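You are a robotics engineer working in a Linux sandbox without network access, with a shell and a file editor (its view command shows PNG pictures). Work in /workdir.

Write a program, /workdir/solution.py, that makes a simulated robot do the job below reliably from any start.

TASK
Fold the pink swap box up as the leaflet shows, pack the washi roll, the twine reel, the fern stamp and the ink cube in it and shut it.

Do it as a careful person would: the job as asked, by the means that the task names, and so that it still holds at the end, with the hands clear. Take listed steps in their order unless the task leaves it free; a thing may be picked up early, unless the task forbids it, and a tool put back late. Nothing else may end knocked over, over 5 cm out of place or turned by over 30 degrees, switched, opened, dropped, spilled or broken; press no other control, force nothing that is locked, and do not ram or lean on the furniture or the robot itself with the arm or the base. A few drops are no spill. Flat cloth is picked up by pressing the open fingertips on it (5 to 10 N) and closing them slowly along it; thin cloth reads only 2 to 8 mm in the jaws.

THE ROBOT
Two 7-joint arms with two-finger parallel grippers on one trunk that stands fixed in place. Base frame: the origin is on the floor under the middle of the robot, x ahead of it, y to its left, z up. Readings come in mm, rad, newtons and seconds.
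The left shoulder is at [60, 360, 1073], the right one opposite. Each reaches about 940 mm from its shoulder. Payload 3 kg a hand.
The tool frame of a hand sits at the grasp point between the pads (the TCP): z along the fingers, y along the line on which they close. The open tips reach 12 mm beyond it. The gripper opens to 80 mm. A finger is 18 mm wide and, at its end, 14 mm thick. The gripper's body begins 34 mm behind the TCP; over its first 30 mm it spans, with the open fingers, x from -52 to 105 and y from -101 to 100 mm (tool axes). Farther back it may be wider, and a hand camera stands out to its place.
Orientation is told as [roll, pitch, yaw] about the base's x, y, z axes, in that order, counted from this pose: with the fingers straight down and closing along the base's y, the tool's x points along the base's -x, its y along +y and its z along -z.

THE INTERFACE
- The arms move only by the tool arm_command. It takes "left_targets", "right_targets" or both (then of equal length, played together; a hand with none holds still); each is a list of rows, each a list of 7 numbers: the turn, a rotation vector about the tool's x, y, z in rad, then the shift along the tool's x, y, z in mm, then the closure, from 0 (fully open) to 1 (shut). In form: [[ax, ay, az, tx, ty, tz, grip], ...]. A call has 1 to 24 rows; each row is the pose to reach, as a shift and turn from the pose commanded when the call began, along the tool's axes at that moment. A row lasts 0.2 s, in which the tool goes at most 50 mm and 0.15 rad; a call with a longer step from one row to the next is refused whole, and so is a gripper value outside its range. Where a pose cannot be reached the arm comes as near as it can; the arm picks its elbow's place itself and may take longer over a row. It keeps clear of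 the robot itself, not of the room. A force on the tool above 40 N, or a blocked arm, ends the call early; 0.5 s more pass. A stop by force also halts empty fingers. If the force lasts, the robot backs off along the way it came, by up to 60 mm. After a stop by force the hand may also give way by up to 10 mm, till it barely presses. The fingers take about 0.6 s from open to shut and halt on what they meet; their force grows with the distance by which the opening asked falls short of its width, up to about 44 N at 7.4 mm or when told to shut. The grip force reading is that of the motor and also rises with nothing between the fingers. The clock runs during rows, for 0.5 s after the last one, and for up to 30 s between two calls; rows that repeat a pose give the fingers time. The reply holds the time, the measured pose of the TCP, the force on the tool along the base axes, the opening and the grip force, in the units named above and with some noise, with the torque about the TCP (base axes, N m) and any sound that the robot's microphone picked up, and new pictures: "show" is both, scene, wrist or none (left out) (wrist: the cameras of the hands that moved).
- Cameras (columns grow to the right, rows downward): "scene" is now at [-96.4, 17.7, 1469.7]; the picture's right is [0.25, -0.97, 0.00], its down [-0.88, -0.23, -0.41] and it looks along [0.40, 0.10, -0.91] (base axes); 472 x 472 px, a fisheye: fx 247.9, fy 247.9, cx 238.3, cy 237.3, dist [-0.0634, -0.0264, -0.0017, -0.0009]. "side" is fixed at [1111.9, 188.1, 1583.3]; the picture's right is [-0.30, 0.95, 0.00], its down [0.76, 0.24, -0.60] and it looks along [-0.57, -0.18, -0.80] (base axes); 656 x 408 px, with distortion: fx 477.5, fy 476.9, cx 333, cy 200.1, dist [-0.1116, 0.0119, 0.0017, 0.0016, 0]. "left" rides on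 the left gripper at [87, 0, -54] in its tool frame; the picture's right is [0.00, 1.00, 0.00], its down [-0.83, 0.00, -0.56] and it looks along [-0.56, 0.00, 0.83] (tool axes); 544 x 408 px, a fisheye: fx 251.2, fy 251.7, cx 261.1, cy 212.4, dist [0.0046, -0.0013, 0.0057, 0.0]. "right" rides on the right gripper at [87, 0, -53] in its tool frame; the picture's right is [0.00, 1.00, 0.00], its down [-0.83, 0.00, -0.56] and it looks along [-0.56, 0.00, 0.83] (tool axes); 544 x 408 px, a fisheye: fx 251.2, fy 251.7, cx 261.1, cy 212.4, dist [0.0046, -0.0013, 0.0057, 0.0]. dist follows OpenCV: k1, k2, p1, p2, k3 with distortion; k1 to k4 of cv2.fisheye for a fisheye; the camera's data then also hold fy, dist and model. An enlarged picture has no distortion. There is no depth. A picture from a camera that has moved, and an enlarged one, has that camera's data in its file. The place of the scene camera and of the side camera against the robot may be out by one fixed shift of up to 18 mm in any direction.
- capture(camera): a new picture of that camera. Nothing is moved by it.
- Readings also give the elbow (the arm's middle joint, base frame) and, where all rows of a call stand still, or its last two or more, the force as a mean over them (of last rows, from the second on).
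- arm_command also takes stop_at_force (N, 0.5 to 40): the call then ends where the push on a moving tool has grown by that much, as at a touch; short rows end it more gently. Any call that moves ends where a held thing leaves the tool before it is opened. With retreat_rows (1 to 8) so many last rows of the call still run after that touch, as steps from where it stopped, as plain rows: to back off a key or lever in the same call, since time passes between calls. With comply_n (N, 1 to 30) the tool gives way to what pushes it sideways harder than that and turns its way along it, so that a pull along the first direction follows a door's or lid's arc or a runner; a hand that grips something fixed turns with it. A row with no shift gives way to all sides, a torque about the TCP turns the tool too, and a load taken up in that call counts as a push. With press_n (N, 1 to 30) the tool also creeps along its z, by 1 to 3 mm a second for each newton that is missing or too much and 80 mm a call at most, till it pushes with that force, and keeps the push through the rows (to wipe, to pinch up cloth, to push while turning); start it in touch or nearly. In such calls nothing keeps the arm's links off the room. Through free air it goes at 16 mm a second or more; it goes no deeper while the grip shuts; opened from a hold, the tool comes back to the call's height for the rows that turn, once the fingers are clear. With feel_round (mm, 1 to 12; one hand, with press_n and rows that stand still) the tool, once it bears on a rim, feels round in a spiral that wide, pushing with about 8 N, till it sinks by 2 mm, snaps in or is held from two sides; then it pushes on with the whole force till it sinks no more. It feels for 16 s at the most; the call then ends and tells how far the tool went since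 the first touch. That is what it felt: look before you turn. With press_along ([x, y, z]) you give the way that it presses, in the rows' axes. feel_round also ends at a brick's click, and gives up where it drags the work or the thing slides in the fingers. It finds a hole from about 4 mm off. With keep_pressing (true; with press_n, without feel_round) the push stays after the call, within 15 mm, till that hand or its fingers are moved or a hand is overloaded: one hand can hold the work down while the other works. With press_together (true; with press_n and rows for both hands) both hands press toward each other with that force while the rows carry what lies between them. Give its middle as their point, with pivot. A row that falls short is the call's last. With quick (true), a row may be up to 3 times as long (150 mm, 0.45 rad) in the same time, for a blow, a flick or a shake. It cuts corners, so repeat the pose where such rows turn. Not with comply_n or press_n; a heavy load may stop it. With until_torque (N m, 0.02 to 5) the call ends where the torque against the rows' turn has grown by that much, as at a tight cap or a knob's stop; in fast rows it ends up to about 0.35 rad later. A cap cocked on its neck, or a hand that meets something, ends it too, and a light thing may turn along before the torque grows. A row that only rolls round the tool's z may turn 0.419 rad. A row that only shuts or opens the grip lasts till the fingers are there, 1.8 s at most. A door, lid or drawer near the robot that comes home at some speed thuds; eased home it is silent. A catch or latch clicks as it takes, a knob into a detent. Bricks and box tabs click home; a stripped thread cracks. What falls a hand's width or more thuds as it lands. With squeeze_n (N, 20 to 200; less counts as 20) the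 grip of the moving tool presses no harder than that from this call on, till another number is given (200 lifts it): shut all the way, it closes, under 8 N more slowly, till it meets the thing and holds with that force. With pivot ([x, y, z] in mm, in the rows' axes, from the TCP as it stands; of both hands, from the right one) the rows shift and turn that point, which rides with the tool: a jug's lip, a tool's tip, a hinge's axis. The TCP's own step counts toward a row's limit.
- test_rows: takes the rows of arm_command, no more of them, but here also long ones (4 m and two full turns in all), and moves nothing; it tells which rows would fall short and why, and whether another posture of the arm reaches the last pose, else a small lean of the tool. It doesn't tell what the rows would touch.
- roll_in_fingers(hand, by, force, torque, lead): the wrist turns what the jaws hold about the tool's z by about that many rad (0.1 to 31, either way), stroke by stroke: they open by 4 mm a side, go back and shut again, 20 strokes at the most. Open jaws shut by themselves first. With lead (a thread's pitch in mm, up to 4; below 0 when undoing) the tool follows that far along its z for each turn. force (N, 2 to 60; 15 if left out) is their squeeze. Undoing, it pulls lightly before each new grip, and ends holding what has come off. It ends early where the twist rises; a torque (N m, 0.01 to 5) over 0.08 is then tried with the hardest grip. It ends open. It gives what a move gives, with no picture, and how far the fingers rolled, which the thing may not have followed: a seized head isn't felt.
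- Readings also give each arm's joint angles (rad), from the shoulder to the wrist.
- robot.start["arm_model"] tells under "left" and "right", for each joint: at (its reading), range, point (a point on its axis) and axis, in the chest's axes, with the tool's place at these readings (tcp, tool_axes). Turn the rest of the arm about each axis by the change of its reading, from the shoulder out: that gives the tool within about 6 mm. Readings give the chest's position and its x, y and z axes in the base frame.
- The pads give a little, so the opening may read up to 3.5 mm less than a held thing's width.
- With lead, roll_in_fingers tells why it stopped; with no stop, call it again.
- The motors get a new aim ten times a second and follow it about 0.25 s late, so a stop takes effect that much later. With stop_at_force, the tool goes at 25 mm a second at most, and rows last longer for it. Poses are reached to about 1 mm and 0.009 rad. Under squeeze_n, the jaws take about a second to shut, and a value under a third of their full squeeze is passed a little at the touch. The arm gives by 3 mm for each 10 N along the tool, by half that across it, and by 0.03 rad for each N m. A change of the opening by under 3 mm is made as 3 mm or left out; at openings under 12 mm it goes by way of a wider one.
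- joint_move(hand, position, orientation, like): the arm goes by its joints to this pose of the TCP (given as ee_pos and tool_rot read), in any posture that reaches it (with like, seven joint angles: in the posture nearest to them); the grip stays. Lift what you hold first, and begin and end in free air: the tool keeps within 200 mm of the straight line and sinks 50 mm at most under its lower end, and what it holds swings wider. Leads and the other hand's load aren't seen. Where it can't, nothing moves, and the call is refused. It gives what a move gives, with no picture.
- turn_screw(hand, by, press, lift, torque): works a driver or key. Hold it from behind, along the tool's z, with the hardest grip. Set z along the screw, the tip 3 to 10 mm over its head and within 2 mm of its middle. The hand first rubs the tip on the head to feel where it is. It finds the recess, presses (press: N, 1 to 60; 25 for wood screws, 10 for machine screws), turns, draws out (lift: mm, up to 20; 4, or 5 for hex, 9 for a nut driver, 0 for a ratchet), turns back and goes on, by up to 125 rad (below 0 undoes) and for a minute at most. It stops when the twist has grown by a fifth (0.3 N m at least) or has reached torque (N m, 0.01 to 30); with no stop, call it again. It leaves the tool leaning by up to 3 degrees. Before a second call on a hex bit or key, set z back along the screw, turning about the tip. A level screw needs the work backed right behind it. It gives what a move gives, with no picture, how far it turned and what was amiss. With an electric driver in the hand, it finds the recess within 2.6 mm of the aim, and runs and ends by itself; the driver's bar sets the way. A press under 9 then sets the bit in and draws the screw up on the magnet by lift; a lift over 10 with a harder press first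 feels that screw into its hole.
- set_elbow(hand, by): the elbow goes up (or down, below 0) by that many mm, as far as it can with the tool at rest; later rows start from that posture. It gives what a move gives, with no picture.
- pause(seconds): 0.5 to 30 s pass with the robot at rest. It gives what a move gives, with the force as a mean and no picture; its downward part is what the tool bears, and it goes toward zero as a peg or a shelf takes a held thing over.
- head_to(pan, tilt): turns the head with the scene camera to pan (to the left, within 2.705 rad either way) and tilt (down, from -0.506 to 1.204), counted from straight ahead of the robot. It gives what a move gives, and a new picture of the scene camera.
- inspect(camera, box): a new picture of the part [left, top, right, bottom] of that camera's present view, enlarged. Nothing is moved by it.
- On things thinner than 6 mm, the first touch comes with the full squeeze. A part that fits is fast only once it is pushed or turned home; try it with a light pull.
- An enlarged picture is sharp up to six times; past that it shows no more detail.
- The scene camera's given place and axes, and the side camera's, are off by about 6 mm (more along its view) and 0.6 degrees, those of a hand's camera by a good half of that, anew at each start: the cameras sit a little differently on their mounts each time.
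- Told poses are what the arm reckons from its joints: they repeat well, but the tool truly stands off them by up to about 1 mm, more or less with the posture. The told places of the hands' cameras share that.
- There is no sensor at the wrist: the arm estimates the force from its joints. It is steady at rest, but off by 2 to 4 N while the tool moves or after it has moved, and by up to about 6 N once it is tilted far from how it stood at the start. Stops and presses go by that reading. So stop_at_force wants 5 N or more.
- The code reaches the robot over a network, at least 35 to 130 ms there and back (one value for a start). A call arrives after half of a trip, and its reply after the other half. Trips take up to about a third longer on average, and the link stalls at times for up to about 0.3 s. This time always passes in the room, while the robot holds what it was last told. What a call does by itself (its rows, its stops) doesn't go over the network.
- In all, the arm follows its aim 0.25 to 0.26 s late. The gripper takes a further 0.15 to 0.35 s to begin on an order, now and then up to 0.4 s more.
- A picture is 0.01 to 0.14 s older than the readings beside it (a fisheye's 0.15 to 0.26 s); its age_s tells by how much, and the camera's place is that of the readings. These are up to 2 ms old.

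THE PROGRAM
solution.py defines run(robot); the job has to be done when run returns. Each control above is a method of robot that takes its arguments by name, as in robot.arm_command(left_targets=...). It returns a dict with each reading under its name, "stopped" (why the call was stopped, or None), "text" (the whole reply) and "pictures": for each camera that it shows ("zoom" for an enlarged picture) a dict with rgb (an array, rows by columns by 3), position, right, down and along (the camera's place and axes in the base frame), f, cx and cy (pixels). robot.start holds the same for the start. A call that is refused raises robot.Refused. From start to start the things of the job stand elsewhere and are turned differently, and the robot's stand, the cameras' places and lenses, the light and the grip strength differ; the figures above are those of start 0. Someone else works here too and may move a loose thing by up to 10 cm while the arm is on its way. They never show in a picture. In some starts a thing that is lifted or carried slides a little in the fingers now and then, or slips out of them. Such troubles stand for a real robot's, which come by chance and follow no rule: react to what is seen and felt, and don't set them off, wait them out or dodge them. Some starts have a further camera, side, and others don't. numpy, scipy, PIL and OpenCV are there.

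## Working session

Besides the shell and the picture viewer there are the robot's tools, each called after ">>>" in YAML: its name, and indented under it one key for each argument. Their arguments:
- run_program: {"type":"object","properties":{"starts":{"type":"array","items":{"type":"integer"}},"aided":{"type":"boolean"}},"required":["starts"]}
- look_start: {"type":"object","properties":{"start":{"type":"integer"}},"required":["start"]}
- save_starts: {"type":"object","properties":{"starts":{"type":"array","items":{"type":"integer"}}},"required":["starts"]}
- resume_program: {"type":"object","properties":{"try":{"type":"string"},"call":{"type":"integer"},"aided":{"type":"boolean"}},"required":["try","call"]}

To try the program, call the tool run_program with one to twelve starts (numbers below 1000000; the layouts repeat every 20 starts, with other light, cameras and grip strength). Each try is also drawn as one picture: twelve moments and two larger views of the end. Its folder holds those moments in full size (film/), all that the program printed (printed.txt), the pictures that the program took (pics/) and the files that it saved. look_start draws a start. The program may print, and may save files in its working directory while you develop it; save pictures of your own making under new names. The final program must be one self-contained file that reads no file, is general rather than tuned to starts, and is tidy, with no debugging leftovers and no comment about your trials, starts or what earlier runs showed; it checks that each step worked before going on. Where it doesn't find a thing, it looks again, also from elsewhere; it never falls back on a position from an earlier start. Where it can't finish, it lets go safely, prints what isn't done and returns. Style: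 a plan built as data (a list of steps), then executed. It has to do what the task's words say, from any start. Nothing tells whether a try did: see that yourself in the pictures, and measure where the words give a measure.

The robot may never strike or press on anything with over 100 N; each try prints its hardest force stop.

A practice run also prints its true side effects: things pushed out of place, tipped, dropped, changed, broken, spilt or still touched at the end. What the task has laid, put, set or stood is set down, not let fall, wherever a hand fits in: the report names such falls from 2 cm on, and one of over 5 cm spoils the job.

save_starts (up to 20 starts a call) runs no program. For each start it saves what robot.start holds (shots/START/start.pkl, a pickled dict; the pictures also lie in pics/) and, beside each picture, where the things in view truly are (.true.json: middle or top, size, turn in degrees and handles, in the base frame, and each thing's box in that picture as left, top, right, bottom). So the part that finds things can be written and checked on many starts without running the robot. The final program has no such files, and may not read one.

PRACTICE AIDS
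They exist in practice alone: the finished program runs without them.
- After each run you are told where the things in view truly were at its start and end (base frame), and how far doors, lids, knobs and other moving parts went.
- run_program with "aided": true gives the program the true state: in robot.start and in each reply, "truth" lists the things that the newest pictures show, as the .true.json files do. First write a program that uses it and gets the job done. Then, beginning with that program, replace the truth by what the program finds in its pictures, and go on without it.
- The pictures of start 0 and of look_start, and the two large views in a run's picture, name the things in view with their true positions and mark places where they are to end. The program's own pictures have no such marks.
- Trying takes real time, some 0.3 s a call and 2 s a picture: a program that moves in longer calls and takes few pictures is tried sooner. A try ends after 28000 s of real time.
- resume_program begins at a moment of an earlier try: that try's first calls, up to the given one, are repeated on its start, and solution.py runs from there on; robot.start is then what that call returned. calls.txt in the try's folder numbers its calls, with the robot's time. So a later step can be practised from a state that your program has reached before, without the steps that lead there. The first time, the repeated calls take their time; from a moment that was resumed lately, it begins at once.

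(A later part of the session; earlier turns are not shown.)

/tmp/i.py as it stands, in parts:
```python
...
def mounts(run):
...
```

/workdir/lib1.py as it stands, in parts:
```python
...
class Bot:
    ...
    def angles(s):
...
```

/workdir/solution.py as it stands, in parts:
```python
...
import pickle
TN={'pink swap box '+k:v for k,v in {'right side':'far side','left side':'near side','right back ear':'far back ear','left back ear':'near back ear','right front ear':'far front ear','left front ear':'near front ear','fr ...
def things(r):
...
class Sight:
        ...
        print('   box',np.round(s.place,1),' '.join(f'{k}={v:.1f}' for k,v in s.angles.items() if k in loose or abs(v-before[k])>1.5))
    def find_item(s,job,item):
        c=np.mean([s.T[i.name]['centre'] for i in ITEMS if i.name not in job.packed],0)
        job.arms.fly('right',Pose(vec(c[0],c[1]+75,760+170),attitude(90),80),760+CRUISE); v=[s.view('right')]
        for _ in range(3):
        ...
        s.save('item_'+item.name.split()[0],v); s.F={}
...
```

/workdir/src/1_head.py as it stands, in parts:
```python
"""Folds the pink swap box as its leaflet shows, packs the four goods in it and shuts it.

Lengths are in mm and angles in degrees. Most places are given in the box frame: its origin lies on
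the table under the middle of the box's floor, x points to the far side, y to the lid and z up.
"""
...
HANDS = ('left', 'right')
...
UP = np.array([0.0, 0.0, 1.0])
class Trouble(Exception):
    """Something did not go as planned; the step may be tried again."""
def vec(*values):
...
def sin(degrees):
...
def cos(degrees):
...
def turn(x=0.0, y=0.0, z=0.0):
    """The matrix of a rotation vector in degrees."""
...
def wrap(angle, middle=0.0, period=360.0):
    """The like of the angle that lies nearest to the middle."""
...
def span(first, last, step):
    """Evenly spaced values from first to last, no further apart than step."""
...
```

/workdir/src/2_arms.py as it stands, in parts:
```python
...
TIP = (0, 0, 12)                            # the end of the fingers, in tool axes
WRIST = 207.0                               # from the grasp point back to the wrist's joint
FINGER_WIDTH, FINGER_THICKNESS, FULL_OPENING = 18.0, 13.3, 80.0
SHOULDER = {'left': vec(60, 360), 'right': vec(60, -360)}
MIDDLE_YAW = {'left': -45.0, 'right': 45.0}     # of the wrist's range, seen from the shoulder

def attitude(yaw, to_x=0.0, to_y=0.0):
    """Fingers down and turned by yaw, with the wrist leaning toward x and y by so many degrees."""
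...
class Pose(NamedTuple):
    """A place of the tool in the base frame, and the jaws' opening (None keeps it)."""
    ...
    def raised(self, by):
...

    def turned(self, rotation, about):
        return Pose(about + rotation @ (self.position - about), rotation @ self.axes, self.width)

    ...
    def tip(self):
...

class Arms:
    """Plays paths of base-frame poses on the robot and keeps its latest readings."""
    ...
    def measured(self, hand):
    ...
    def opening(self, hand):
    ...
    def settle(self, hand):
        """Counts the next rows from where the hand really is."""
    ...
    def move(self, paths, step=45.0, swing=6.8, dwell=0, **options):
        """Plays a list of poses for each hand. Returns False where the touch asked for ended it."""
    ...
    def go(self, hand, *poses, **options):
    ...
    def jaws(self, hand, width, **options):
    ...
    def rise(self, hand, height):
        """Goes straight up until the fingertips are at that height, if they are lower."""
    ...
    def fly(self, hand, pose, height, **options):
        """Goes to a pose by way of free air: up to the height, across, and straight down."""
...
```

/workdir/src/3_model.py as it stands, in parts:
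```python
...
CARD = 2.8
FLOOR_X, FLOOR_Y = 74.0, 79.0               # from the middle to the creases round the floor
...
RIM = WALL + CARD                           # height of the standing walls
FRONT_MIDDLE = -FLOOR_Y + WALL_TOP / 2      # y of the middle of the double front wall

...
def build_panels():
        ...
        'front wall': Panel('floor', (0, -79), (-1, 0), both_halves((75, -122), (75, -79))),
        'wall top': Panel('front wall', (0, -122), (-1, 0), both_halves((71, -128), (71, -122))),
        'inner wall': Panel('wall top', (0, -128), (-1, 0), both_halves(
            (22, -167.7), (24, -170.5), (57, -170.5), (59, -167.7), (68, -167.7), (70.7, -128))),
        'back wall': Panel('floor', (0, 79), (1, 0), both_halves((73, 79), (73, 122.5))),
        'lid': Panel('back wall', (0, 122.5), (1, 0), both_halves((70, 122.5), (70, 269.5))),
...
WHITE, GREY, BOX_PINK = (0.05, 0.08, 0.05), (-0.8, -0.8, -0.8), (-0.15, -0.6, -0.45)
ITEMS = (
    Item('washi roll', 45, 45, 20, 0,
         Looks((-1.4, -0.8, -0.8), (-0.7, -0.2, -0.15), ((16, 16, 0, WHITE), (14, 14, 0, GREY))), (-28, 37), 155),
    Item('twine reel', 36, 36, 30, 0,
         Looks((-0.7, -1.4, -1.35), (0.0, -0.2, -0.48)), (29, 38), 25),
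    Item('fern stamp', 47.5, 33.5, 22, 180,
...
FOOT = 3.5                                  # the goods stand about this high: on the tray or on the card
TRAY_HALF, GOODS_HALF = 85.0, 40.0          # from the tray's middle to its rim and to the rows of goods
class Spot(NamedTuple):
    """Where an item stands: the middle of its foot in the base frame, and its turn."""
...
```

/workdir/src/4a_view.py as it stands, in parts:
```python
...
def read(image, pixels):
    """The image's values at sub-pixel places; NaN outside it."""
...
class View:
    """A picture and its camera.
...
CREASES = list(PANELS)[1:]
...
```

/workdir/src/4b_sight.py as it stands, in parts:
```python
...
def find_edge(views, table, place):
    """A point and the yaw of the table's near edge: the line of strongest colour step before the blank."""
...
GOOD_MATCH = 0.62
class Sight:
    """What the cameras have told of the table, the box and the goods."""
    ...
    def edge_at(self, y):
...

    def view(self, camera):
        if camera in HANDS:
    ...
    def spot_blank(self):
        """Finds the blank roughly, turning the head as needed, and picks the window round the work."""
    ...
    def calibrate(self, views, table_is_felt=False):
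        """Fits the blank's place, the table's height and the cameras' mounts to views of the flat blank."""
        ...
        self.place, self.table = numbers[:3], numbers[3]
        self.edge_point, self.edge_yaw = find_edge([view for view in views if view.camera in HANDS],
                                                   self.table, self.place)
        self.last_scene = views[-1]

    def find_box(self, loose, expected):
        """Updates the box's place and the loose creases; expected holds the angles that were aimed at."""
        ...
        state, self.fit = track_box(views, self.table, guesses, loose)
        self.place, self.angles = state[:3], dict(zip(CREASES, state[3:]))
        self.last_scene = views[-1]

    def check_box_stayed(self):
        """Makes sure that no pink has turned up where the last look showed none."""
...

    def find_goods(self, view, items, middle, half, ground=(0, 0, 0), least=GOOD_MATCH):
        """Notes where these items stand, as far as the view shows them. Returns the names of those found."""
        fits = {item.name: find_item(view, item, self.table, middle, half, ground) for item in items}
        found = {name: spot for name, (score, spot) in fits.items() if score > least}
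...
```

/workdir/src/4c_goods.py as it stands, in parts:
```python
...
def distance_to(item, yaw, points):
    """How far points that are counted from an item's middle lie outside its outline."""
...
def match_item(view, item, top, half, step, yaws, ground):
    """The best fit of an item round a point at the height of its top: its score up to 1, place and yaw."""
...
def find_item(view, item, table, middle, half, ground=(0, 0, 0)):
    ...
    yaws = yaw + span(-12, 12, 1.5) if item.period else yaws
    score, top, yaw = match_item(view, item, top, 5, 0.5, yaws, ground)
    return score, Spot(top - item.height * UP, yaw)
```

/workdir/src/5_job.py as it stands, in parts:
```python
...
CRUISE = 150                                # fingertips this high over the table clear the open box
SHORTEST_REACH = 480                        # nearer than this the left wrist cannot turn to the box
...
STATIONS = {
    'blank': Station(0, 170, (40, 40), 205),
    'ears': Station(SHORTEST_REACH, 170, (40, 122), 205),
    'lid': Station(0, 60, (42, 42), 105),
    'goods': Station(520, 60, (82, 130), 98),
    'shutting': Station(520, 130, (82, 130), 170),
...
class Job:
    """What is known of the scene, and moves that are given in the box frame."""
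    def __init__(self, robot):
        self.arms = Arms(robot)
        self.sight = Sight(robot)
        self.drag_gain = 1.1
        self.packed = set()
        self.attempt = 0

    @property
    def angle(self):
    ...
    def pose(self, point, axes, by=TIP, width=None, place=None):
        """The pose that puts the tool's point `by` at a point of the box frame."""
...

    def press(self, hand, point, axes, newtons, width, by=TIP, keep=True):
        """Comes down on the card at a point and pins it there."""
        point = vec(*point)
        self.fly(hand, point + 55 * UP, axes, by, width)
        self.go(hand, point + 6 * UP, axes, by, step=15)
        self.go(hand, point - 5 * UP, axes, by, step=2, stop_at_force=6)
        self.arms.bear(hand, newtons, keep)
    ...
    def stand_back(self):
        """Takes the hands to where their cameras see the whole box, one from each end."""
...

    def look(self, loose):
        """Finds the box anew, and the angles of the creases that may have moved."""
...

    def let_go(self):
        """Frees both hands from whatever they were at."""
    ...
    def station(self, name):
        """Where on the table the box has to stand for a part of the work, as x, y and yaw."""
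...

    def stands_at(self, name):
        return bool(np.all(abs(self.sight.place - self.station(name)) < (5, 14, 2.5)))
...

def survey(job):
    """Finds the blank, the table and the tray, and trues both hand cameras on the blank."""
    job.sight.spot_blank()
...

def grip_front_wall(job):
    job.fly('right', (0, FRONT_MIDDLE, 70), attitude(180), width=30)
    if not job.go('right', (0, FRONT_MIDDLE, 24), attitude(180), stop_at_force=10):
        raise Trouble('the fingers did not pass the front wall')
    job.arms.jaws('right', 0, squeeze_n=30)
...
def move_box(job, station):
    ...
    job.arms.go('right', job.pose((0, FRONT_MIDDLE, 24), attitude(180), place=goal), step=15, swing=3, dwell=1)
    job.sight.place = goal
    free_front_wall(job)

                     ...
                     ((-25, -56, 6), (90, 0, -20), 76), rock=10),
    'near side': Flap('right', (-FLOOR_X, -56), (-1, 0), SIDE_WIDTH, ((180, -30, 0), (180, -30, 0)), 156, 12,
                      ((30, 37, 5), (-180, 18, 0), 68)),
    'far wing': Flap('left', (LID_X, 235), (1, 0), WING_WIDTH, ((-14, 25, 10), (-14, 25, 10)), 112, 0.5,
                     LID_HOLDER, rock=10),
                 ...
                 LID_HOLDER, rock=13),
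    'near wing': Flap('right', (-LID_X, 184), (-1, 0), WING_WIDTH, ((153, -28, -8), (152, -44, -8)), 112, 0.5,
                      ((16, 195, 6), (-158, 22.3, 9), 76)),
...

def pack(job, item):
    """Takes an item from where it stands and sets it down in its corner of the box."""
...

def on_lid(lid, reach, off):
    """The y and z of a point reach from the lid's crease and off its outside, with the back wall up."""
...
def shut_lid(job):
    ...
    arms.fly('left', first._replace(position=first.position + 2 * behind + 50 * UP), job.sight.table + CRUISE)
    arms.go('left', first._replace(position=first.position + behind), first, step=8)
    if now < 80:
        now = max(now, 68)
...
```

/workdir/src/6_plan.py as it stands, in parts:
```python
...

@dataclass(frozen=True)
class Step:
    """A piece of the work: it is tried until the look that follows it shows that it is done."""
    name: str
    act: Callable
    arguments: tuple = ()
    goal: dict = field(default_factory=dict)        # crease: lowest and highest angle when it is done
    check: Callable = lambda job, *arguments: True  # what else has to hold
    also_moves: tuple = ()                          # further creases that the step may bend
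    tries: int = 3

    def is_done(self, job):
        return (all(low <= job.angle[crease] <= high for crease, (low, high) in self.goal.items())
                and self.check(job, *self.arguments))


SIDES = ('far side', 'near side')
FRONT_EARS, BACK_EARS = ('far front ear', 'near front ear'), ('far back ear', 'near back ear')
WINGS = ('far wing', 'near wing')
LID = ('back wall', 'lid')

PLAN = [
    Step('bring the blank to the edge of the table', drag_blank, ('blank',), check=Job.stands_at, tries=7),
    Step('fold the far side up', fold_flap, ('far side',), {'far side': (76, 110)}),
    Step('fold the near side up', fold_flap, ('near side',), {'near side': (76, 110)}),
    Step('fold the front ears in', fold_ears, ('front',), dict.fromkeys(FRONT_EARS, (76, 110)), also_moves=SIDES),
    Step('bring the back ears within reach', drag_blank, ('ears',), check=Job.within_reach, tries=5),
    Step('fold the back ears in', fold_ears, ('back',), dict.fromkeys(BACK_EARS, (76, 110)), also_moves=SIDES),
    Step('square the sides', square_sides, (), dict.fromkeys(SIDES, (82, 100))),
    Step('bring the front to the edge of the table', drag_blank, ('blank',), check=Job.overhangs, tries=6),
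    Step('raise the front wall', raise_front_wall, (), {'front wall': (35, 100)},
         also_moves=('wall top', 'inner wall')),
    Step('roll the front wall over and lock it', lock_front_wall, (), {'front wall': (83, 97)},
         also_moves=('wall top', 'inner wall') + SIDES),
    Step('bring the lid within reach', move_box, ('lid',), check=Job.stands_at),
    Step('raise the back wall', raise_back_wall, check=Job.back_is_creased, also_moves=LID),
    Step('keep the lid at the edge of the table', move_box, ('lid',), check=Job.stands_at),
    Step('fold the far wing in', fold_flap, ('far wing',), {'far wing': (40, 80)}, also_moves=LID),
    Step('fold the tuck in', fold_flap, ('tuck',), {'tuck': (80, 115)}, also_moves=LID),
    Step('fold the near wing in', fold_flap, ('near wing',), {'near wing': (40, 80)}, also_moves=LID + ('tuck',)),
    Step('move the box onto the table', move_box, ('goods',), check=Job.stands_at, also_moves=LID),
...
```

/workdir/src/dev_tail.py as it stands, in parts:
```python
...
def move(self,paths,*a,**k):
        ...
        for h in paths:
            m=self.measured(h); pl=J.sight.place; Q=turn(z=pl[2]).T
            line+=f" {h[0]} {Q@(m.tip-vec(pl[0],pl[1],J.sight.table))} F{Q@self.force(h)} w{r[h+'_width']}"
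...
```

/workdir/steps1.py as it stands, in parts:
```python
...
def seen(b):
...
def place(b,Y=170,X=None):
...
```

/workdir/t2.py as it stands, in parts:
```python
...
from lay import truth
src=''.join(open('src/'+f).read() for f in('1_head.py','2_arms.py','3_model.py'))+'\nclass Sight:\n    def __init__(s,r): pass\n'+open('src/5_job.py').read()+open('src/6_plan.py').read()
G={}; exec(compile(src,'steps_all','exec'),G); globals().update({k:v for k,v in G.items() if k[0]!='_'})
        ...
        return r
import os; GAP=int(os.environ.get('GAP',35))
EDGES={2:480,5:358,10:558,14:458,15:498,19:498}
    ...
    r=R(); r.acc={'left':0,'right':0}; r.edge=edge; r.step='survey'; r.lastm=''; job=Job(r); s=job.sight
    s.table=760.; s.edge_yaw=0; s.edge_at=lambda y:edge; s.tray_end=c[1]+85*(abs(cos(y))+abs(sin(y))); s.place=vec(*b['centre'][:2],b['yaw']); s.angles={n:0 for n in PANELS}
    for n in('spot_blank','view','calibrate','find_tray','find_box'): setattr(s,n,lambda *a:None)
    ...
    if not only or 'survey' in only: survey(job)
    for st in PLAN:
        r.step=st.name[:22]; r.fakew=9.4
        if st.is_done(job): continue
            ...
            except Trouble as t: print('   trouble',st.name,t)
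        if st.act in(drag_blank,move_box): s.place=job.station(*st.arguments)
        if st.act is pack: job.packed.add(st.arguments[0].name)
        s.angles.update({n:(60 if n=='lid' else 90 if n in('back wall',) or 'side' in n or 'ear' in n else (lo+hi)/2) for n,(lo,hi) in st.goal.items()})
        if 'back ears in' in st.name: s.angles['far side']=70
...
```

```bash
cd /workdir; python3 - <<'E'
p='src/4b_sight.py'; s=open(p).read()
s=s.replace('''        self.place, self.angles = state[:3], dict(zip(CREASES, state[3:]))
''','''        self.shift_box(state[:3])
        self.angles = dict(zip(CREASES, state[3:]))
''')
s=s.replace('''    def view(self, camera):''','''    def in_box_frame(self, points):
        return (points[..., :2] - self.place[:2]) @ turn(z=self.place[2])[:2, :2]

    def shift_box(self, place):
        """Takes the box to be at a new place, and with it what stands in it."""
        for name, spot in self.spots.items():
            local = self.in_box_frame(spot.foot)
            if np.all(abs(local) < (FLOOR_X, FLOOR_Y)):
                foot = vec(*place[:2] + turn(z=place[2])[:2, :2] @ local, spot.foot[2])
                self.spots[name] = Spot(foot, spot.yaw + place[2] - self.place[2])
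        self.place = place

    def view(self, camera):''')
open(p,'w').write(s)

p='src/5_job.py'; s=open(p).read()
def rep(a,b,n=1):
    global s
    assert a in s,a
    s=s.replace(a,b,n)
def between(a,b,new):
    global s
    i=s.index(a); j=s.index(b,i); s=s[:i]+new+s[j:]
rep('''        self.sight = Sight(robot)
        self.drag_gain = 1.1
        self.packed = set()
        self.attempt = 0
''','''        self.sight = Sight(robot, self.arms)
        self.attempt = 0
        self.untouched = False              # whether the hands have left the box alone since the last look
''')
rep('''        self.fly(hand, point + 55 * UP, axes, by, width)
        self.go(hand, point + 6 * UP''','''        self.fly(hand, point + 55 * UP, axes, by, width)
        self.before_touching()
        self.go(hand, point + 6 * UP''')
rep('''    def press(self, hand''','''    def before_touching(self):
        if self.untouched:
            self.sight.check_box_stayed()
        self.untouched = False

    def press(self, hand''')
between('    def look(self','    def let_go','''    def look(self, loose, expected):
        """Finds the box anew, and the angles of the creases that may have moved."""
        self.stand_back()
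        self.sight.find_box(loose, expected)
        self.untouched = True

''')
between('    def stands_at','def grip_front_wall','''    def knows_table(self):
        return self.sight.edge_point is not None

    def knows_goods(self):
        return self.sight.tray_end is not None

    def stands_at(self, name):
        return bool(np.all(abs(self.sight.place - self.station(name)) < (5, 14, 2.5)))

    def within_reach(self, name):
        return self.sight.place[0] > min(self.station(name)[0], SHORTEST_REACH) - 15

    def overhangs(self, name):
        return bool(np.all(abs(self.sight.place - self.station(name)) < (9, 25, 4)))

    def back_is_creased(self):
        return self.angle['back wall'] + self.angle['lid'] > 6

    def holds(self, item):
        off = self.sight.in_box_frame(self.sight.spots[item.name].foot) - item.slot
        return bool(np.linalg.norm(off) < 9)


def survey(job):
    """Finds the blank and the table, trues the cameras on the blank and feels the table's height."""
    sight, arms = job.sight, job.arms
    sight.spot_blank()
    middle = vec(np.clip(sight.place[0], 520, 590), np.clip(sight.place[1], 60, 170), 0)
    views = []
    for hand, point, axes in (('right', (-60, -300, 200), attitude(45)),
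                              ('left', (0, 60, 200), attitude(0)),
                              ('left', (60, 80, 200), attitude(180)),
                              ('left', (30, 240, 180), attitude(-90)),
                              ('right', (0, -100, 200), attitude(0)),
                              ('right', (0, -60, 200), attitude(180, -15, 0)),
                              ('right', (30, -180, 180), attitude(90))):
        arms.fly(hand, job.pose(point, axes, width=FULL_OPENING, place=middle), sight.table + 180)
        views.append(sight.view(hand))
    views.append(sight.view('scene'))
    sight.calibrate(views)
    job.untouched = True
    job.fly('right', (0, -260, CRUISE), attitude(90))
    job.press('left', (10, 20, CARD), attitude(0), 10, FULL_OPENING, keep=False)
    sight.table = arms.measured('left').tip[2] - CARD - 0.3
    sight.calibrate(views, table_is_felt=True)
    sight.edge_point, sight.edge_yaw = find_edge(views[:-1], sight.table, sight.place)


def search_for(job, items):
    """Looks down on the table from one place after another until all these goods have been seen."""
    sight, missing = job.sight, {item.name for item in items}
    places = [sight.spots[name].foot[:2] for name in missing if name in sight.spots][:1]
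    places += [(sight.edge_at(y) + depth, y) for y, depth in
               ((-170, 120), (-40, 120), (-300, 120), (80, 100), (-170, 190), (-420, 120))]
    for x, y in places:
        job.arms.fly('right', Pose(vec(x, y - 20, sight.table + 170), attitude(90), FULL_OPENING),
                     sight.table + CRUISE)
        missing -= sight.find_goods(sight.view('right'), [item for item in items if item.name in missing], (x, y), 128)
        if not missing:
            return
    raise Trouble('not to be seen: ' + ', '.join(sorted(missing)))


def find_tray(job):
    """Finds the goods; their square tells how far the tray reaches toward the box."""
    search_for(job, ITEMS)
    y = np.array([spot.foot[1] for spot in job.sight.spots.values()])
    job.sight.tray_end = y.mean() + np.clip((y.max() - y.mean()) / GOODS_HALF, 1, 1.42) * TRAY_HALF


def drag_blank(job, station):
    """Slides the blank under the open fingertips of both hands, or of the left where the right is too far."""
    arms, before = job.arms, job.sight.place.copy()
    way = job.station(station) - before
    if way[0] < -60:
        way[0] += 15                        # a long way toward the table's edge ends short of it
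    way *= 1.12                             # the card lags behind the fingers
    holds = {'left': ((10, 150, CARD), attitude(0), FULL_OPENING), 'right': ((12, -102, CARD), attitude(90), 60)}
    if not all(reaches('right', job.pose(*holds['right'][:2], place=place)) for place in (before, before + way)):
        holds, way[2] = {'left': ((10, 20, CARD), attitude(0), FULL_OPENING)}, 0
    for hand, (point, axes, width) in holds.items():
        job.press(hand, point, axes, 10, width, keep=False)
    shares = np.linspace(0, 1, 5)[1:]
    arms.move({hand: [arms.aim[hand].turned(turn(z=way[2] * share), vec(*before[:2], 0)).shifted(*way[:2] * share)
                      for share in shares] for hand in holds}, step=6, swing=1.7)
    job.sight.shift_box(before + way / 1.12)


''')
rep('''    job.fly('right', (0, FRONT_MIDDLE, 70), attitude(180), width=30)
''','''    job.fly('right', (0, FRONT_MIDDLE, 70), attitude(180), width=30)
    job.before_touching()
''')
rep("    job.sight.place = goal\n","    job.sight.shift_box(goal)\n")
between('def pack(job','def on_lid','''GRIP_HEIGHT = 9                             # of the fingertips over the foot of what they hold
HOVER = 62


def grasp_yaw(job, item):
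    """The yaw of the hand, and the play of its jaws, that keep the fingers clearest of the other goods and walls."""
    sight, spot = job.sight, job.sight.spots[item.name]

    def clearance(yaw, play):
        inner = (item.width + play) / 2
        points = spot.foot[:2] + np.array([(x, side * y) for x in (-9, 0, 9) for side in (-1, 1)
                                           for y in (inner, inner + FINGER_THICKNESS)]) @ turn(z=yaw)[:2, :2].T
        local = abs(sight.in_box_frame(points) - (0, 1))
        gaps = [np.maximum((71 - local).min(axis=1), (local - 83).max(axis=1)).min()]
        for other in ITEMS:
            if other is not item:
                there = sight.spots[other.name]
                gaps.append(distance_to(other, there.yaw, points - there.foot[:2]).min())
        return min(*gaps, play / 2)

    period = item.period or 15
    yaws = wrap(spot.yaw, 90, period) + np.arange(-90, 91, 15)
    options = [(yaw, play) for yaw in yaws if abs(wrap(yaw - spot.yaw, 0, period)) < 1 and 0 <= yaw <= 180
               for play in (16, 10, 6)]
    return max(options, key=lambda option: clearance(*option) - abs(option[0] - 90) / 100)


def hover_over(job, item):
    """Brings the open right hand over an item, and looks until the item is seen right below it."""
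    sight = job.sight
    for _ in range(4):
        foot, (yaw, _) = sight.spots[item.name].foot, grasp_yaw(job, item)
        above = Pose(vec(*foot[:2], sight.table + HOVER + TIP[2]), attitude(yaw), FULL_OPENING)
        job.arms.fly('right', above, sight.table + (CRUISE if job.arms.aim['right'].tip[2] > sight.table + 100 else HOVER))
        view = sight.view('right')
        if not sight.find_goods(view, [item], foot, 0) and not sight.find_goods(view, [item], foot, 128):
            search_for(job, [item])
        elif np.linalg.norm(sight.spots[item.name].foot - foot) < 8:
            return
    raise Trouble(f'the {item.name} does not stay in its place')


def set_down(job, item, pose, play):
    """Lowers the held item to a pose and lets go of it there."""
    arms = job.arms
    arms.go('right', pose._replace(position=vec(*pose.position[:2], arms.aim['right'].position[2])), step=30, dwell=1)
    arms.settle('right')
    job.before_touching()
    arms.go('right', pose.raised(-6), stop_at_force=6)
    if arms.measured('right').position[2] > pose.position[2] + 14:
        raise Trouble(f'the {item.name} met something on its way down')
    arms.carrying = False
    arms.jaws('right', item.width + play)
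    arms.go('right', pose.raised(HOVER - GRIP_HEIGHT), step=15, squeeze_n=200)


def pack(job, item):
    """Takes an item from where it stands and sets it down in its corner of the box."""
    arms, sight = job.arms, job.sight
    hover_over(job, item)
    if job.holds(item):
        return
    spot, (yaw, play) = sight.spots[item.name], grasp_yaw(job, item)
    hold = Pose(spot.foot + (GRIP_HEIGHT + TIP[2]) * UP, attitude(yaw))
    arms.go('right', hold.raised(item.height)._replace(width=item.width + play), dwell=3)
    if not arms.go('right', hold, stop_at_force=8):
        raise Trouble(f'the fingers met something beside the {item.name}')
    arms.jaws('right', 0, squeeze_n=20)
    if abs(arms.opening('right') - item.width + 0.5) > 4:
        raise Trouble(f'the {item.name} is not in the jaws')
    slot_yaw = wrap(item.slot_yaw, yaw if item.period else 100, 180)
    goal = job.pose((*item.slot, CARD + GRIP_HEIGHT), attitude(slot_yaw))
    arms.carrying = True
    try:
        arms.go('right', hold.raised(RIM + 8), step=20)
        set_down(job, item, goal, 6)
    except Trouble as trouble:
        if 'left the tool' in str(trouble):
            sight.spots[item.name] = spot._replace(foot=vec(*arms.measured('right').position[:2], spot.foot[2]))
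            job.let_go()
            job.untouched = False
            search_for(job, [item])
        else:
            job.untouched = False
            job.rise('right', RIM + 20)
            set_down(job, item, hold, play)
        raise
    arms.jaws('right', FULL_OPENING)
    if not sight.find_goods(sight.view('right'), [item], goal.position, 0, least=0.45):
        search_for(job, [item])


''')
rep('''    arms.go('left', first._replace(position=first.position + behind), first, step=8)
''','''    job.before_touching()
    arms.go('left', first._replace(position=first.position + behind), first, step=8)
''')
open(p,'w').write(s)

p='src/4b_sight.py'; s=open(p).read()
rep('''        self.edge_point, self.edge_yaw = find_edge([view for view in views if view.camera in HANDS],
                                                   self.table, self.place)
''','')
rep("def find_goods(self, view, items, middle, half, ground=(0, 0, 0), least=GOOD_MATCH):","def find_goods(self, view, items, middle, half, least=GOOD_MATCH):")
rep("find_item(view, item, self.table, middle, half, ground) for item in items}","find_item(view, item, self.table, middle, half, self.ground_at) for item in items}")
rep('''    def shift_box(self''','''    def ground_at(self, point):
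        return BOX_PINK if np.all(abs(self.in_box_frame(point)) < (FLOOR_X, FLOOR_Y)) else (0, 0, 0)

    def shift_box(self''')
open(p,'w').write(s)
p='src/4c_goods.py'; s=open(p).read()
between('def find_item','    score, top, yaw = match_item(view, item, top, 5','''def find_item(view, item, table, middle, half, ground_at):
    """Where an item stands within about half of a point of the table, and the score of that fit."""
    tiles = np.arange(-(half // 64), half // 64 + 1) * 64
    tops = [vec(middle[0] + x, middle[1] + y, table + FOOT + item.height) for x in tiles for y in tiles]
    yaws = np.arange(0, item.period or 1, 15)
    _, top, yaw = max((match_item(view, item, top, 36, 2, yaws, ground_at(top)) for top in tops),
                      key=lambda fit: fit[0])
    yaws = yaw + span(-12, 12, 1.5) if item.period else yaws
''')
rep("top, 5, 0.5, yaws, ground)","top, 5, 0.5, yaws, ground_at(top))")
open(p,'w').write(s)

p='src/2_arms.py'; s=open(p).read()
rep('''    def turned(self''','''    def shifted(self, x, y):
        return self._replace(position=self.position + (x, y, 0))

    def turned(self''')
rep('''class Arms:''','''def reaches(hand, pose):
    """Whether the wrist of a hand that points down stays well within the arm's length."""
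    wrist = pose.position - WRIST * pose.axes[:, 2]
    return np.hypot(np.linalg.norm(wrist[:2] - SHOULDER[hand]) - WRIST_OFFSET, wrist[2] - SHOULDER_HEIGHT) < ARM_LENGTH


class Arms:''')
rep("MIDDLE_YAW =","SHOULDER_HEIGHT, ARM_LENGTH, WRIST_OFFSET = 1073.0, 695.0, 88.0\nMIDDLE_YAW =")
open(p,'w').write(s)

p='src/6_plan.py'; s=open(p).read()
between('@dataclass','def run','''@dataclass(frozen=True)
class Step:
    """A piece of the work: it is tried until the look that follows it shows that it is done."""
    name: str
    act: Callable
    arguments: tuple = ()
    goal: dict = field(default_factory=dict)        # crease: its lowest, usual and highest angle when done
    check: Callable = lambda job, *arguments: True  # what else has to hold
    also_moves: tuple = ()                          # further creases that the step may bend
    tries: int = 3
    then_look: bool = True

    def is_done(self, job):
        return (all(low <= job.angle[crease] <= high for crease, (low, _, high) in self.goal.items())
                and self.check(job, *self.arguments))


SIDES = ('far side', 'near side')
FAR_EARS, NEAR_EARS = ('far front ear', 'far back ear'), ('near front ear', 'near back ear')
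FRONT_EARS, BACK_EARS = zip(FAR_EARS, NEAR_EARS)
WINGS = ('far wing', 'near wing')
LID = ('back wall', 'lid')
UPRIGHT, TURNED_IN = (74, 85, 110), (40, 55, 80)

PLAN = [
    Step('find the blank and the table', survey, check=Job.knows_table, then_look=False),
    Step('find the goods', find_tray, check=Job.knows_goods, tries=2),
    Step('bring the blank to the edge of the table', drag_blank, ('blank',), check=Job.stands_at, tries=7),
    Step('fold the far side up', fold_flap, ('far side',), {'far side': UPRIGHT}, also_moves=FAR_EARS),
    Step('fold the near side up', fold_flap, ('near side',), {'near side': UPRIGHT}, also_moves=NEAR_EARS),
    Step('fold the front ears in', fold_ears, ('front',), dict.fromkeys(FRONT_EARS, UPRIGHT), also_moves=SIDES),
    Step('bring the back ears within reach', drag_blank, ('ears',), check=Job.within_reach, tries=5),
    Step('fold the back ears in', fold_ears, ('back',), dict.fromkeys(BACK_EARS, UPRIGHT), also_moves=SIDES),
    Step('square the sides', square_sides, (), dict.fromkeys(SIDES, (78, 85, 100))),
    Step('bring the front to the edge of the table', drag_blank, ('blank',), check=Job.overhangs, tries=6),
    Step('raise the front wall', raise_front_wall, (), {'front wall': (30, 49, 100), 'wall top': (-10, 42, 120)},
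         also_moves=('inner wall',)),
    Step('roll the front wall over and lock it', lock_front_wall, (),
         {'front wall': (80, 89, 100), 'wall top': (55, 88, 125), 'inner wall': (55, 91, 125)}, also_moves=SIDES),
    Step('bring the lid within reach', move_box, ('lid',), check=Job.stands_at),
    Step('raise the back wall', raise_back_wall, check=Job.back_is_creased, also_moves=LID),
    Step('keep the lid at the edge of the table', move_box, ('lid',), check=Job.stands_at),
    Step('fold the far wing in', fold_flap, ('far wing',), {'far wing': TURNED_IN}, also_moves=LID),
    Step('fold the tuck in', fold_flap, ('tuck',), {'tuck': (78, 98, 115)}, also_moves=LID),
    Step('fold the near wing in', fold_flap, ('near wing',), {'near wing': TURNED_IN}, also_moves=('tuck',) + LID),
    Step('move the box onto the table', move_box, ('goods',), check=Job.stands_at, also_moves=LID),
    *(Step(f'pack the {item.name}', pack, (item,), check=Job.holds, tries=6) for item in ITEMS),
    Step('move the box between the hands', move_box, ('shutting',), check=Job.stands_at, also_moves=LID),
    Step('bring the lid over, wings inside', guide_wings_in, (),
         {'back wall': (78, 90, 100), 'lid': (50, 61, 100), **dict.fromkeys(WINGS, (72, 87, 135))}),
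    Step('shut the lid, tuck inside', shut_lid, (), {'lid': (86, 91, 100), 'back wall': (84, 90, 96)}),
]


def carry_out(job, step):
    """Tries a step until it is done. Returns whether it is."""
    for job.attempt in range(step.tries):
        if step.is_done(job):
            return True
        try:
            step.act(job, *step.arguments)
        except Trouble as trouble:
            print(f'Trouble in "{step.name}": {trouble}')
            job.let_go()
        if step.then_look:
            job.look((*step.goal, *step.also_moves), {crease: usual for crease, (_, usual, _) in step.goal.items()})
    return step.is_done(job)


''')
rep("        survey(job)\n","")
open(p,'w').write(s)
E
cat > src/dev_log.py <<'E'

# ---- development: compare sight with the truth
import pickle,time as _time
TN={'pink swap box '+k:v for k,v in {'right side':'far side','left side':'near side','right back ear':'far back ear','left back ear':'near back ear','right front ear':'far front ear','left front ear':'near front ear','front wall':'front wall','wall top':'wall top','inner wall':'inner wall','back wall':'back wall','lid':'lid','lid flap':'tuck','right lid wing':'far wing','left lid wing':'near wing'}.items()}
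def things(r):
    t=r.get('truth') or []
    return {x['name']:x for x in (t['things'] if isinstance(t,dict) else t)}
def true_place(F):
    M={'back wall':(0,79),'front wall':(0,-79),'left side':(-74,0.5),'right side':(74,0.5)}
    b=F['pink swap box']; A=[(0,0)];B=[b['centre'][:2]]
    for k,v in M.items():
        if 'pink swap box '+k in F: A.append(v);B.append(F['pink swap box '+k]['pivot'][:2])
    A=np.array(A,float);B=np.array(B,float); a=A-A.mean(0); c=B-B.mean(0)
    yaw=np.degrees(np.arctan2((a[:,0]*c[:,1]-a[:,1]*c[:,0]).sum(),(a*c).sum())) if len(A)>1 else b['yaw']
    yaw=np.clip(yaw,b['yaw']-.5,b['yaw']+.5)
    return vec(*(B.mean(0)-turn(z=yaw)[:2,:2]@A.mean(0)),yaw)
class Spy:
    def __init__(s,r): s.r=r; s.F={}
    def __getattr__(s,k):
        f=getattr(s.r,k)
        if k not in('capture','inspect'): return f
        def g(**a):
            x=f(**a); s.F.update(things(x)); return x
        return g
OVERRIDE=True; LOG=dict(n=0,views=[])
_vinit=View.__init__
def vinit(self,picture,camera,mount,blinds=()):
    _vinit(self,picture,camera,mount,blinds); self.args=(dict(picture),camera,np.array(mount),[np.array(b) for b in blinds]); LOG['views'].append(self.args)
View.__init__=vinit
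def dump(s,tag,**k):
    LOG['n']+=1; pickle.dump(dict(views=LOG['views'],truth=s.robot.F,table=s.table,place=s.place,angles=s.angles,mounts=s.mounts,**k),open(f"v{LOG['n']:02d}_{tag}.pkl",'wb')); LOG['views']=[]; s.robot.F={}
_sinit=Sight.__init__
def sinit(self,robot,arms): _sinit(self,Spy(robot),arms)
Sight.__init__=sinit
_cal=Sight.calibrate
def cal(s,views,table_is_felt=False):
    F=s.robot.F; p0=s.place.copy()
    try: _cal(s,views,table_is_felt)
    finally:
        if 'pink swap box' in F: print('   calib from',p0-true_place(F),'err',s.place-true_place(F),'z %.1f'%s.table,*s.mounts.values())
        if not table_is_felt: dump(s,'calib',p0=p0); s.robot.F=F
Sight.calibrate=cal
_fb=Sight.find_box
def fb(s,loose,expected):
    s.robot.F={}; LOG['views']=[]; before=np.r_[s.place,list(s.angles.values())]; t=_time.process_time(); _fb(s,loose,expected); F=s.robot.F; t=_time.process_time()-t
    T={TN[k]:v['now'] for k,v in F.items() if k in TN}; tp=true_place(F) if 'pink swap box' in F else None
    print(f'   v{LOG["n"]+1}',s.place,'' if tp is None else s.place-tp,f'fit {s.fit:.2f} {t:.0f}s',' '.join(f'{k.replace(" ","_")}={v:.0f}'+(f'({T[k]:.0f})' if k in T else '') for k,v in s.angles.items() if k in loose or abs(v-T.get(k,v))>8))
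    dump(s,'box',before=before,loose=loose,expected=expected,tp=tp,T=T)
    if OVERRIDE:
        bad=[k for k in T if abs(T[k]-s.angles[k])>9 and k not in('wall top','inner wall')]
        if tp is not None and np.any(abs(tp-s.place)>(5,5,2.5)): bad.append('place')
        if bad:
            print('   OVERRIDE',bad); s.angles.update(T)
            if tp is not None: s.shift_box(tp)
Sight.find_box=fb
_fi=find_item
def find_item(view,item,*a):
    sc,sp=_fi(view,item,*a); t=CUR[0].sight.robot.F.get(item.name)
    LOG.setdefault('line',[]).append(f'{item.name[0]} {sc:.2f}'+(f' {sp.foot[:2]-t["centre"][:2]}'+(f' {wrap(sp.yaw-t["yaw"],0,item.period):.0f}' if item.period else '')+(f' tilt {t["tilt"]}' if t.get('tilt') else '') if t else ' -'))
    return sc,sp
_fg=Sight.find_goods
def fg(s,view,items,middle,half,**k):
    r=_fg(s,view,items,middle,half,**k); print(f'   v{LOG["n"]+1} goods',half,*LOG.pop('line',[])); dump(s,'goods',middle=middle,half=half); return r
Sight.find_goods=fg
_cb=Sight.check_box_stayed
def cb(s):
    try: _cb(s)
    finally:
        if s.stray>30: print('   stray',s.stray); LOG['views']=[s.last_scene.args,LOG['views'][-1]]; dump(s,'stray')
Sight.check_box_stayed=cb
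_ft=PLAN[1].act
def ft(job):
    s=job.sight; print('   edge',s.edge_at(150).round(1),s.edge_yaw); _ft(job); print('   tray_end %.0f'%s.tray_end)
object.__setattr__(PLAN[1],'act',ft)
E
cat > mkd.sh <<'E'
#!/bin/bash
# development build
cat src/1_head.py src/2_arms.py src/3_model.py src/4a_view.py src/4c_goods.py src/4b_sight.py src/5_job.py src/6_plan.py src/dev_tail.py src/dev_log.py "$@" > solution.py && python3 -m py_compile solution.py
E
python3 - <<'E'
p='/workdir/src/dev_tail.py'; s=open(p).read()
s=s.replace("pl=J.sight.place;","pl=J.sight.place if J.sight.place is not None else np.zeros(3);")
open(p,'w').write(s)
p='/workdir/t2.py'; s=open(p).read()
i=s.index("src=''.join"); j=s.index("G={}")
s=s[:i]+"src=''.join(open('src/'+f).read() for f in('1_head.py','2_arms.py','3_model.py','4a_view.py','4c_goods.py','4b_sight.py','5_job.py','6_plan.py'))\n"+s[j:]
i=s.index("    s.table=760."); j=s.index("    for st in PLAN")
s=s[:i]+'''    s.table=760.; s.edge_yaw=0; s.edge_point=vec(edge,0); s.tray_end=c[1]+85*(abs(cos(y))+abs(sin(y))); s.place=vec(*b['centre'][:2],b['yaw'])
    for n in('spot_blank','view','calibrate','find_box','check_box_stayed'): setattr(s,n,lambda *a,**k:None)
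    s.spots={i.name:Spot(vec(*T[i.name]['centre'][:2],763.5),T[i.name]['yaw']) for i in ITEMS}
    s.find_goods=lambda v,items,*a,**k:{i.name for i in items}
    G['find_edge']=lambda *a:(vec(edge,0),0)
    print('LAYOUT',k,'edge',edge,'stations',[job.station(n)[:2].round().tolist() for n in STATIONS])
    only=sys.argv[2:] 
    if not only or 'survey' in only: survey(job); s.table=760.; search_for(job,ITEMS); job.stand_back()
'''+s[j:]
s=s.replace("r.step=st.name[:22]; r.fakew=9.4","r.step=st.name[:22]; r.fakew=st.arguments[0].width if st.act is pack else 9.4")
s=s.replace("if st.act in(drag_blank,move_box): s.place=job.station(*st.arguments)","if st.act is drag_blank and go and not st.is_done(job): job.stand_back(); st.act(job,*st.arguments)\n        if st.act in(drag_blank,move_box): s.shift_box(job.station(*st.arguments))")
s=s.replace("job.packed.add(st.arguments[0].name)","s.spots[st.arguments[0].name]=Spot(job.pose((*st.arguments[0].slot,3),attitude(0)).tip,0)")
i=s.index("        s.angles.update({n:(60"); j=s.index("\n",i)
s=s[:i]+"        s.angles.update({n:g[1] for n,g in st.goal.items()})"+s[j:]
s=s.replace("GAP=int(os.environ.get('GAP',35))","GAP=int(os.environ.get('GAP',20))")
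open(p,'w').write(s)
E
./mkd.sh; (for k in 0 6 3 9 15; do python3 t2.py $k survey blank reach edge pack 2>&1 | head -12 & done; wait)
```

```text
LAYOUT 3 edge 558.0 stations [[598.0, 171.0], [598.0, 171.0], [600.0, 71.0], [640.0, 64.0], [640.0, 136.0]]
   time 201
LAYOUT 0 edge 498.0 stations [[538.0, 170.0], [538.0, 170.0], [540.0, 60.0], [580.0, 60.0], [580.0, 130.0]]
   time 210
LAYOUT 15 edge 498 stations [[538.0, 253.0], [538.0, 253.0], [540.0, 153.0], [580.0, 146.0], [580.0, 218.0]]
   pack the twine reel|set_down:1333 right reach (691, right)
   time 206
LAYOUT 9 edge 408.0 stations [[448.0, 170.0], [480.0, 170.0], [450.0, 60.0], [520.0, 60.0], [520.0, 130.0]]
   time 270
LAYOUT 6 edge 358.0 stations [[398.0, 182.0], [480.0, 182.0], [400.0, 82.0], [488.0, 75.0], [488.0, 147.0]]
   time 298
```

```bash
cd /workdir; python3 - <<'E'
p='src/5_job.py'; s=open(p).read()
s=s.replace("find_edge(views[:-1], sight.table, sight.place)\n","find_edge(views[:-1], sight.table, sight.place)\n    job.stand_back()\n")
open(p,'w').write(s)
E
echo "PLAN=PLAN[:4]" > /tmp/x.py; ./mkd.sh /tmp/x.py
```

```text
(no output)
```

>>> run_program:
  starts: [124]
  aided: true

```text
start 124: the program ran to its end; ended at 176 s after 101 calls; force stops 0; side effects: none; picture: runs/055_start124/film.png
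truly, at the start (base frame, mm): pink swap box middle [580.0, 232.0, 761.0], turned 25.0 degrees; washi roll middle [595.0, -53.0, 774.0], turned -80.0 degrees; pink swap box inside top [580.0, 234.0, 763.0], turned 25.0 degrees; twine reel middle [608.0, -132.0, 779.0], turned -80.0 degrees; fern stamp middle [516.0, -66.0, 775.0], turned -76.0 degrees; ink cube middle [529.0, -145.0, 774.0], turned -85.0 degrees; cream goods tray middle [562.0, -99.0, 766.0], turned -80.0 degrees; pink swap box left back ear middle [451.0, 282.0, 761.0], turned to 0.0 degrees (shut 90.0, open 0.0); pink swap box back wall middle [538.0, 323.0, 761.0], turned to -0.0 degrees (shut 90.0, open 0.0); pink swap box left side middle [494.0, 192.0, 761.0], turned to 0.0 degrees (shut 90.0, open 0.0); pink swap box left lid wing middle [418.0, 376.0, 761.0], turned to 0.0 degrees (shut 90.0, open 0.0); pink swap box lid middle [497.0, 410.0, 761.0], turned to -0.0 degrees (shut 90.0, open 0.0); pink swap box right back ear middle [624.0, 363.0, 761.0], turned to 0.0 degrees (shut 90.0, open 0.0); journal cover middle [832.0, -185.0, 799.0], turned to -0.0 degrees (shut 0.0, open 192.0); pink swap box right side middle [667.0, 273.0, 761.0], turned to -0.0 degrees (shut 90.0, open 0.0); pink swap box right lid wing middle [574.0, 449.0, 761.0], turned to 0.0 degrees (shut 90.0, open 0.0)
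truly, at the end (base frame, mm): pink swap box middle [490.0, 207.0, 762.0], turned 2.0 degrees; washi roll middle [595.0, -53.0, 774.0], turned -80.0 degrees; pink swap box inside top [490.0, 208.0, 763.0], turned 2.0 degrees; twine reel middle [608.0, -132.0, 779.0], turned -80.0 degrees; fern stamp middle [516.0, -66.0, 775.0], turned -76.0 degrees; ink cube middle [529.0, -145.0, 774.0], turned -85.0 degrees; pink swap box inner wall middle [495.0, 57.0, 762.0], turned to -0.0 degrees (shut 90.0, open 0.0); pink swap box lid middle [483.0, 403.0, 761.0], turned to 0.0 degrees (shut 90.0, open 0.0); pink swap box lid flap middle [480.0, 494.0, 762.0], turned to 0.0 degrees (shut 90.0, open 0.0); pink swap box wall top middle [494.0, 81.0, 762.0], turned to 0.1 degrees (shut 90.0, open 0.0); pink swap box right front ear middle [570.0, 107.0, 783.0], turned to -0.3 degrees (shut 90.0, open 0.0); pink swap box right lid wing middle [569.0, 409.0, 762.0], turned to 0.0 degrees (shut 90.0, open 0.0); pink swap box front wall middle [494.0, 106.0, 762.0], turned to 0.0 degrees (shut 90.0, open 0.0); pink swap box left lid wing middle [397.0, 403.0, 762.0], turned to 0.0 degrees (shut 90.0, open 0.0); pink swap box left front ear middle [398.0, 101.0, 762.0], turned to 0.0 degrees (shut 90.0, open 0.0); pink swap box right back ear middle [563.0, 310.0, 783.0], turned to -0.2 degrees (shut 90.0, open 0.0)
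truly, parts that move: pink swap box left back ear turns from 90 (shut) to 0 (open) degrees: 0 at the start, 0 to 0 on the way, 0 at the end; pink swap box back wall turns from 90 (shut) to 0 (open) degrees: -0 at the start, -1.1 to -0 on the way, -0 at the end; pink swap box left side turns from 90 (shut) to 0 (open) degrees: 0 at the start, 0 to 0 on the way, 0 at the end; pink swap box left lid wing turns from 90 (shut) to 0 (open) degrees: 0 at the start, 0 to 0 on the way, 0 at the end; pink swap box lid turns from 90 (shut) to 0 (open) degrees: -0 at the start, -0 to -0 on the way, 0 at the end; pink swap box right back ear turns from 90 (shut) to 0 (open) degrees: 0 at the start, -13.9 to 0 on the way, -0.2 at the end; journal cover turns from 0 (shut) to 192 (open) degrees: -0 at the start, -0 to -0 on the way, -0 at the end; pink swap box right side turns from 90 (shut) to 0 (open) degrees: -0 at the start, -0 to 141 on the way, 83.9 at the end
0 find the blank and the table
   calib from [ 9.7 17.8 -0.1] err [ 0.7 -1.5 -0.3] z 762.2 [-1.1  0.7  2.8 -0.  -0.3 -0.4] [-2.5 -1.  -1.3  0.5 -0.1 -0. ] [ 4.4  0.7  7.2 -0.1 -0.5 -0.4]
   calib from [ 0.7 -1.5 -0.3] err [ 0.7 -1.4 -0.2] z 760.0 [-1.4 -0.5  4.7 -0.  -0.3 -0.3] [-2.8 -2.   0.7  0.5 -0.2  0. ] [ 3.3  2.1  9.  -0.1 -0.6 -0.4]
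52 find the goods
   edge 451.0 0.0
   v2 goods 128 w 0.89 [ 0.  -0.5] t 0.89 [-0.5 -0.5] f 0.89 [ 1.  -0.5] -2 i 0.87 [ 0.5 -0.5] -0
   tray_end -2
   v3 [581.4 230.9  25.1] [ 0.7 -1.4  0. ] fit 0.91 1s 
63 bring the blank to the edge of the table
   v4 [504.8 203.7   2.8] [ 0.  -1.3  0.3] fit 0.96 1s 
   v5 [492.8 203.3  -0. ] [ 0.4 -0.7  0.3] fit 0.95 1s 
125 fold the far side up
   v6 [490.1 206.    2. ] [ 0.1 -1.  -0.1] fit 0.98 3s far_side=84 far_front_ear=1(-0) far_back_ear=2(-0)
The box is folded, packed and shut.
```

```bash
cd /workdir; cat > src/dev_quiet.py <<'E'
import builtins as _b
def print(*a,**k):
    with open('log.txt','a') as f: _b.print(*a,file=f)
    if str(a[0]).startswith(('Trouble','Not done','The box','Cannot')): _b.print(*a)
E
sed -i 's#src/dev_log.py "#src/dev_log.py src/dev_quiet.py "#' mkd.sh; ./mkd.sh
```

```text
(no output)
```

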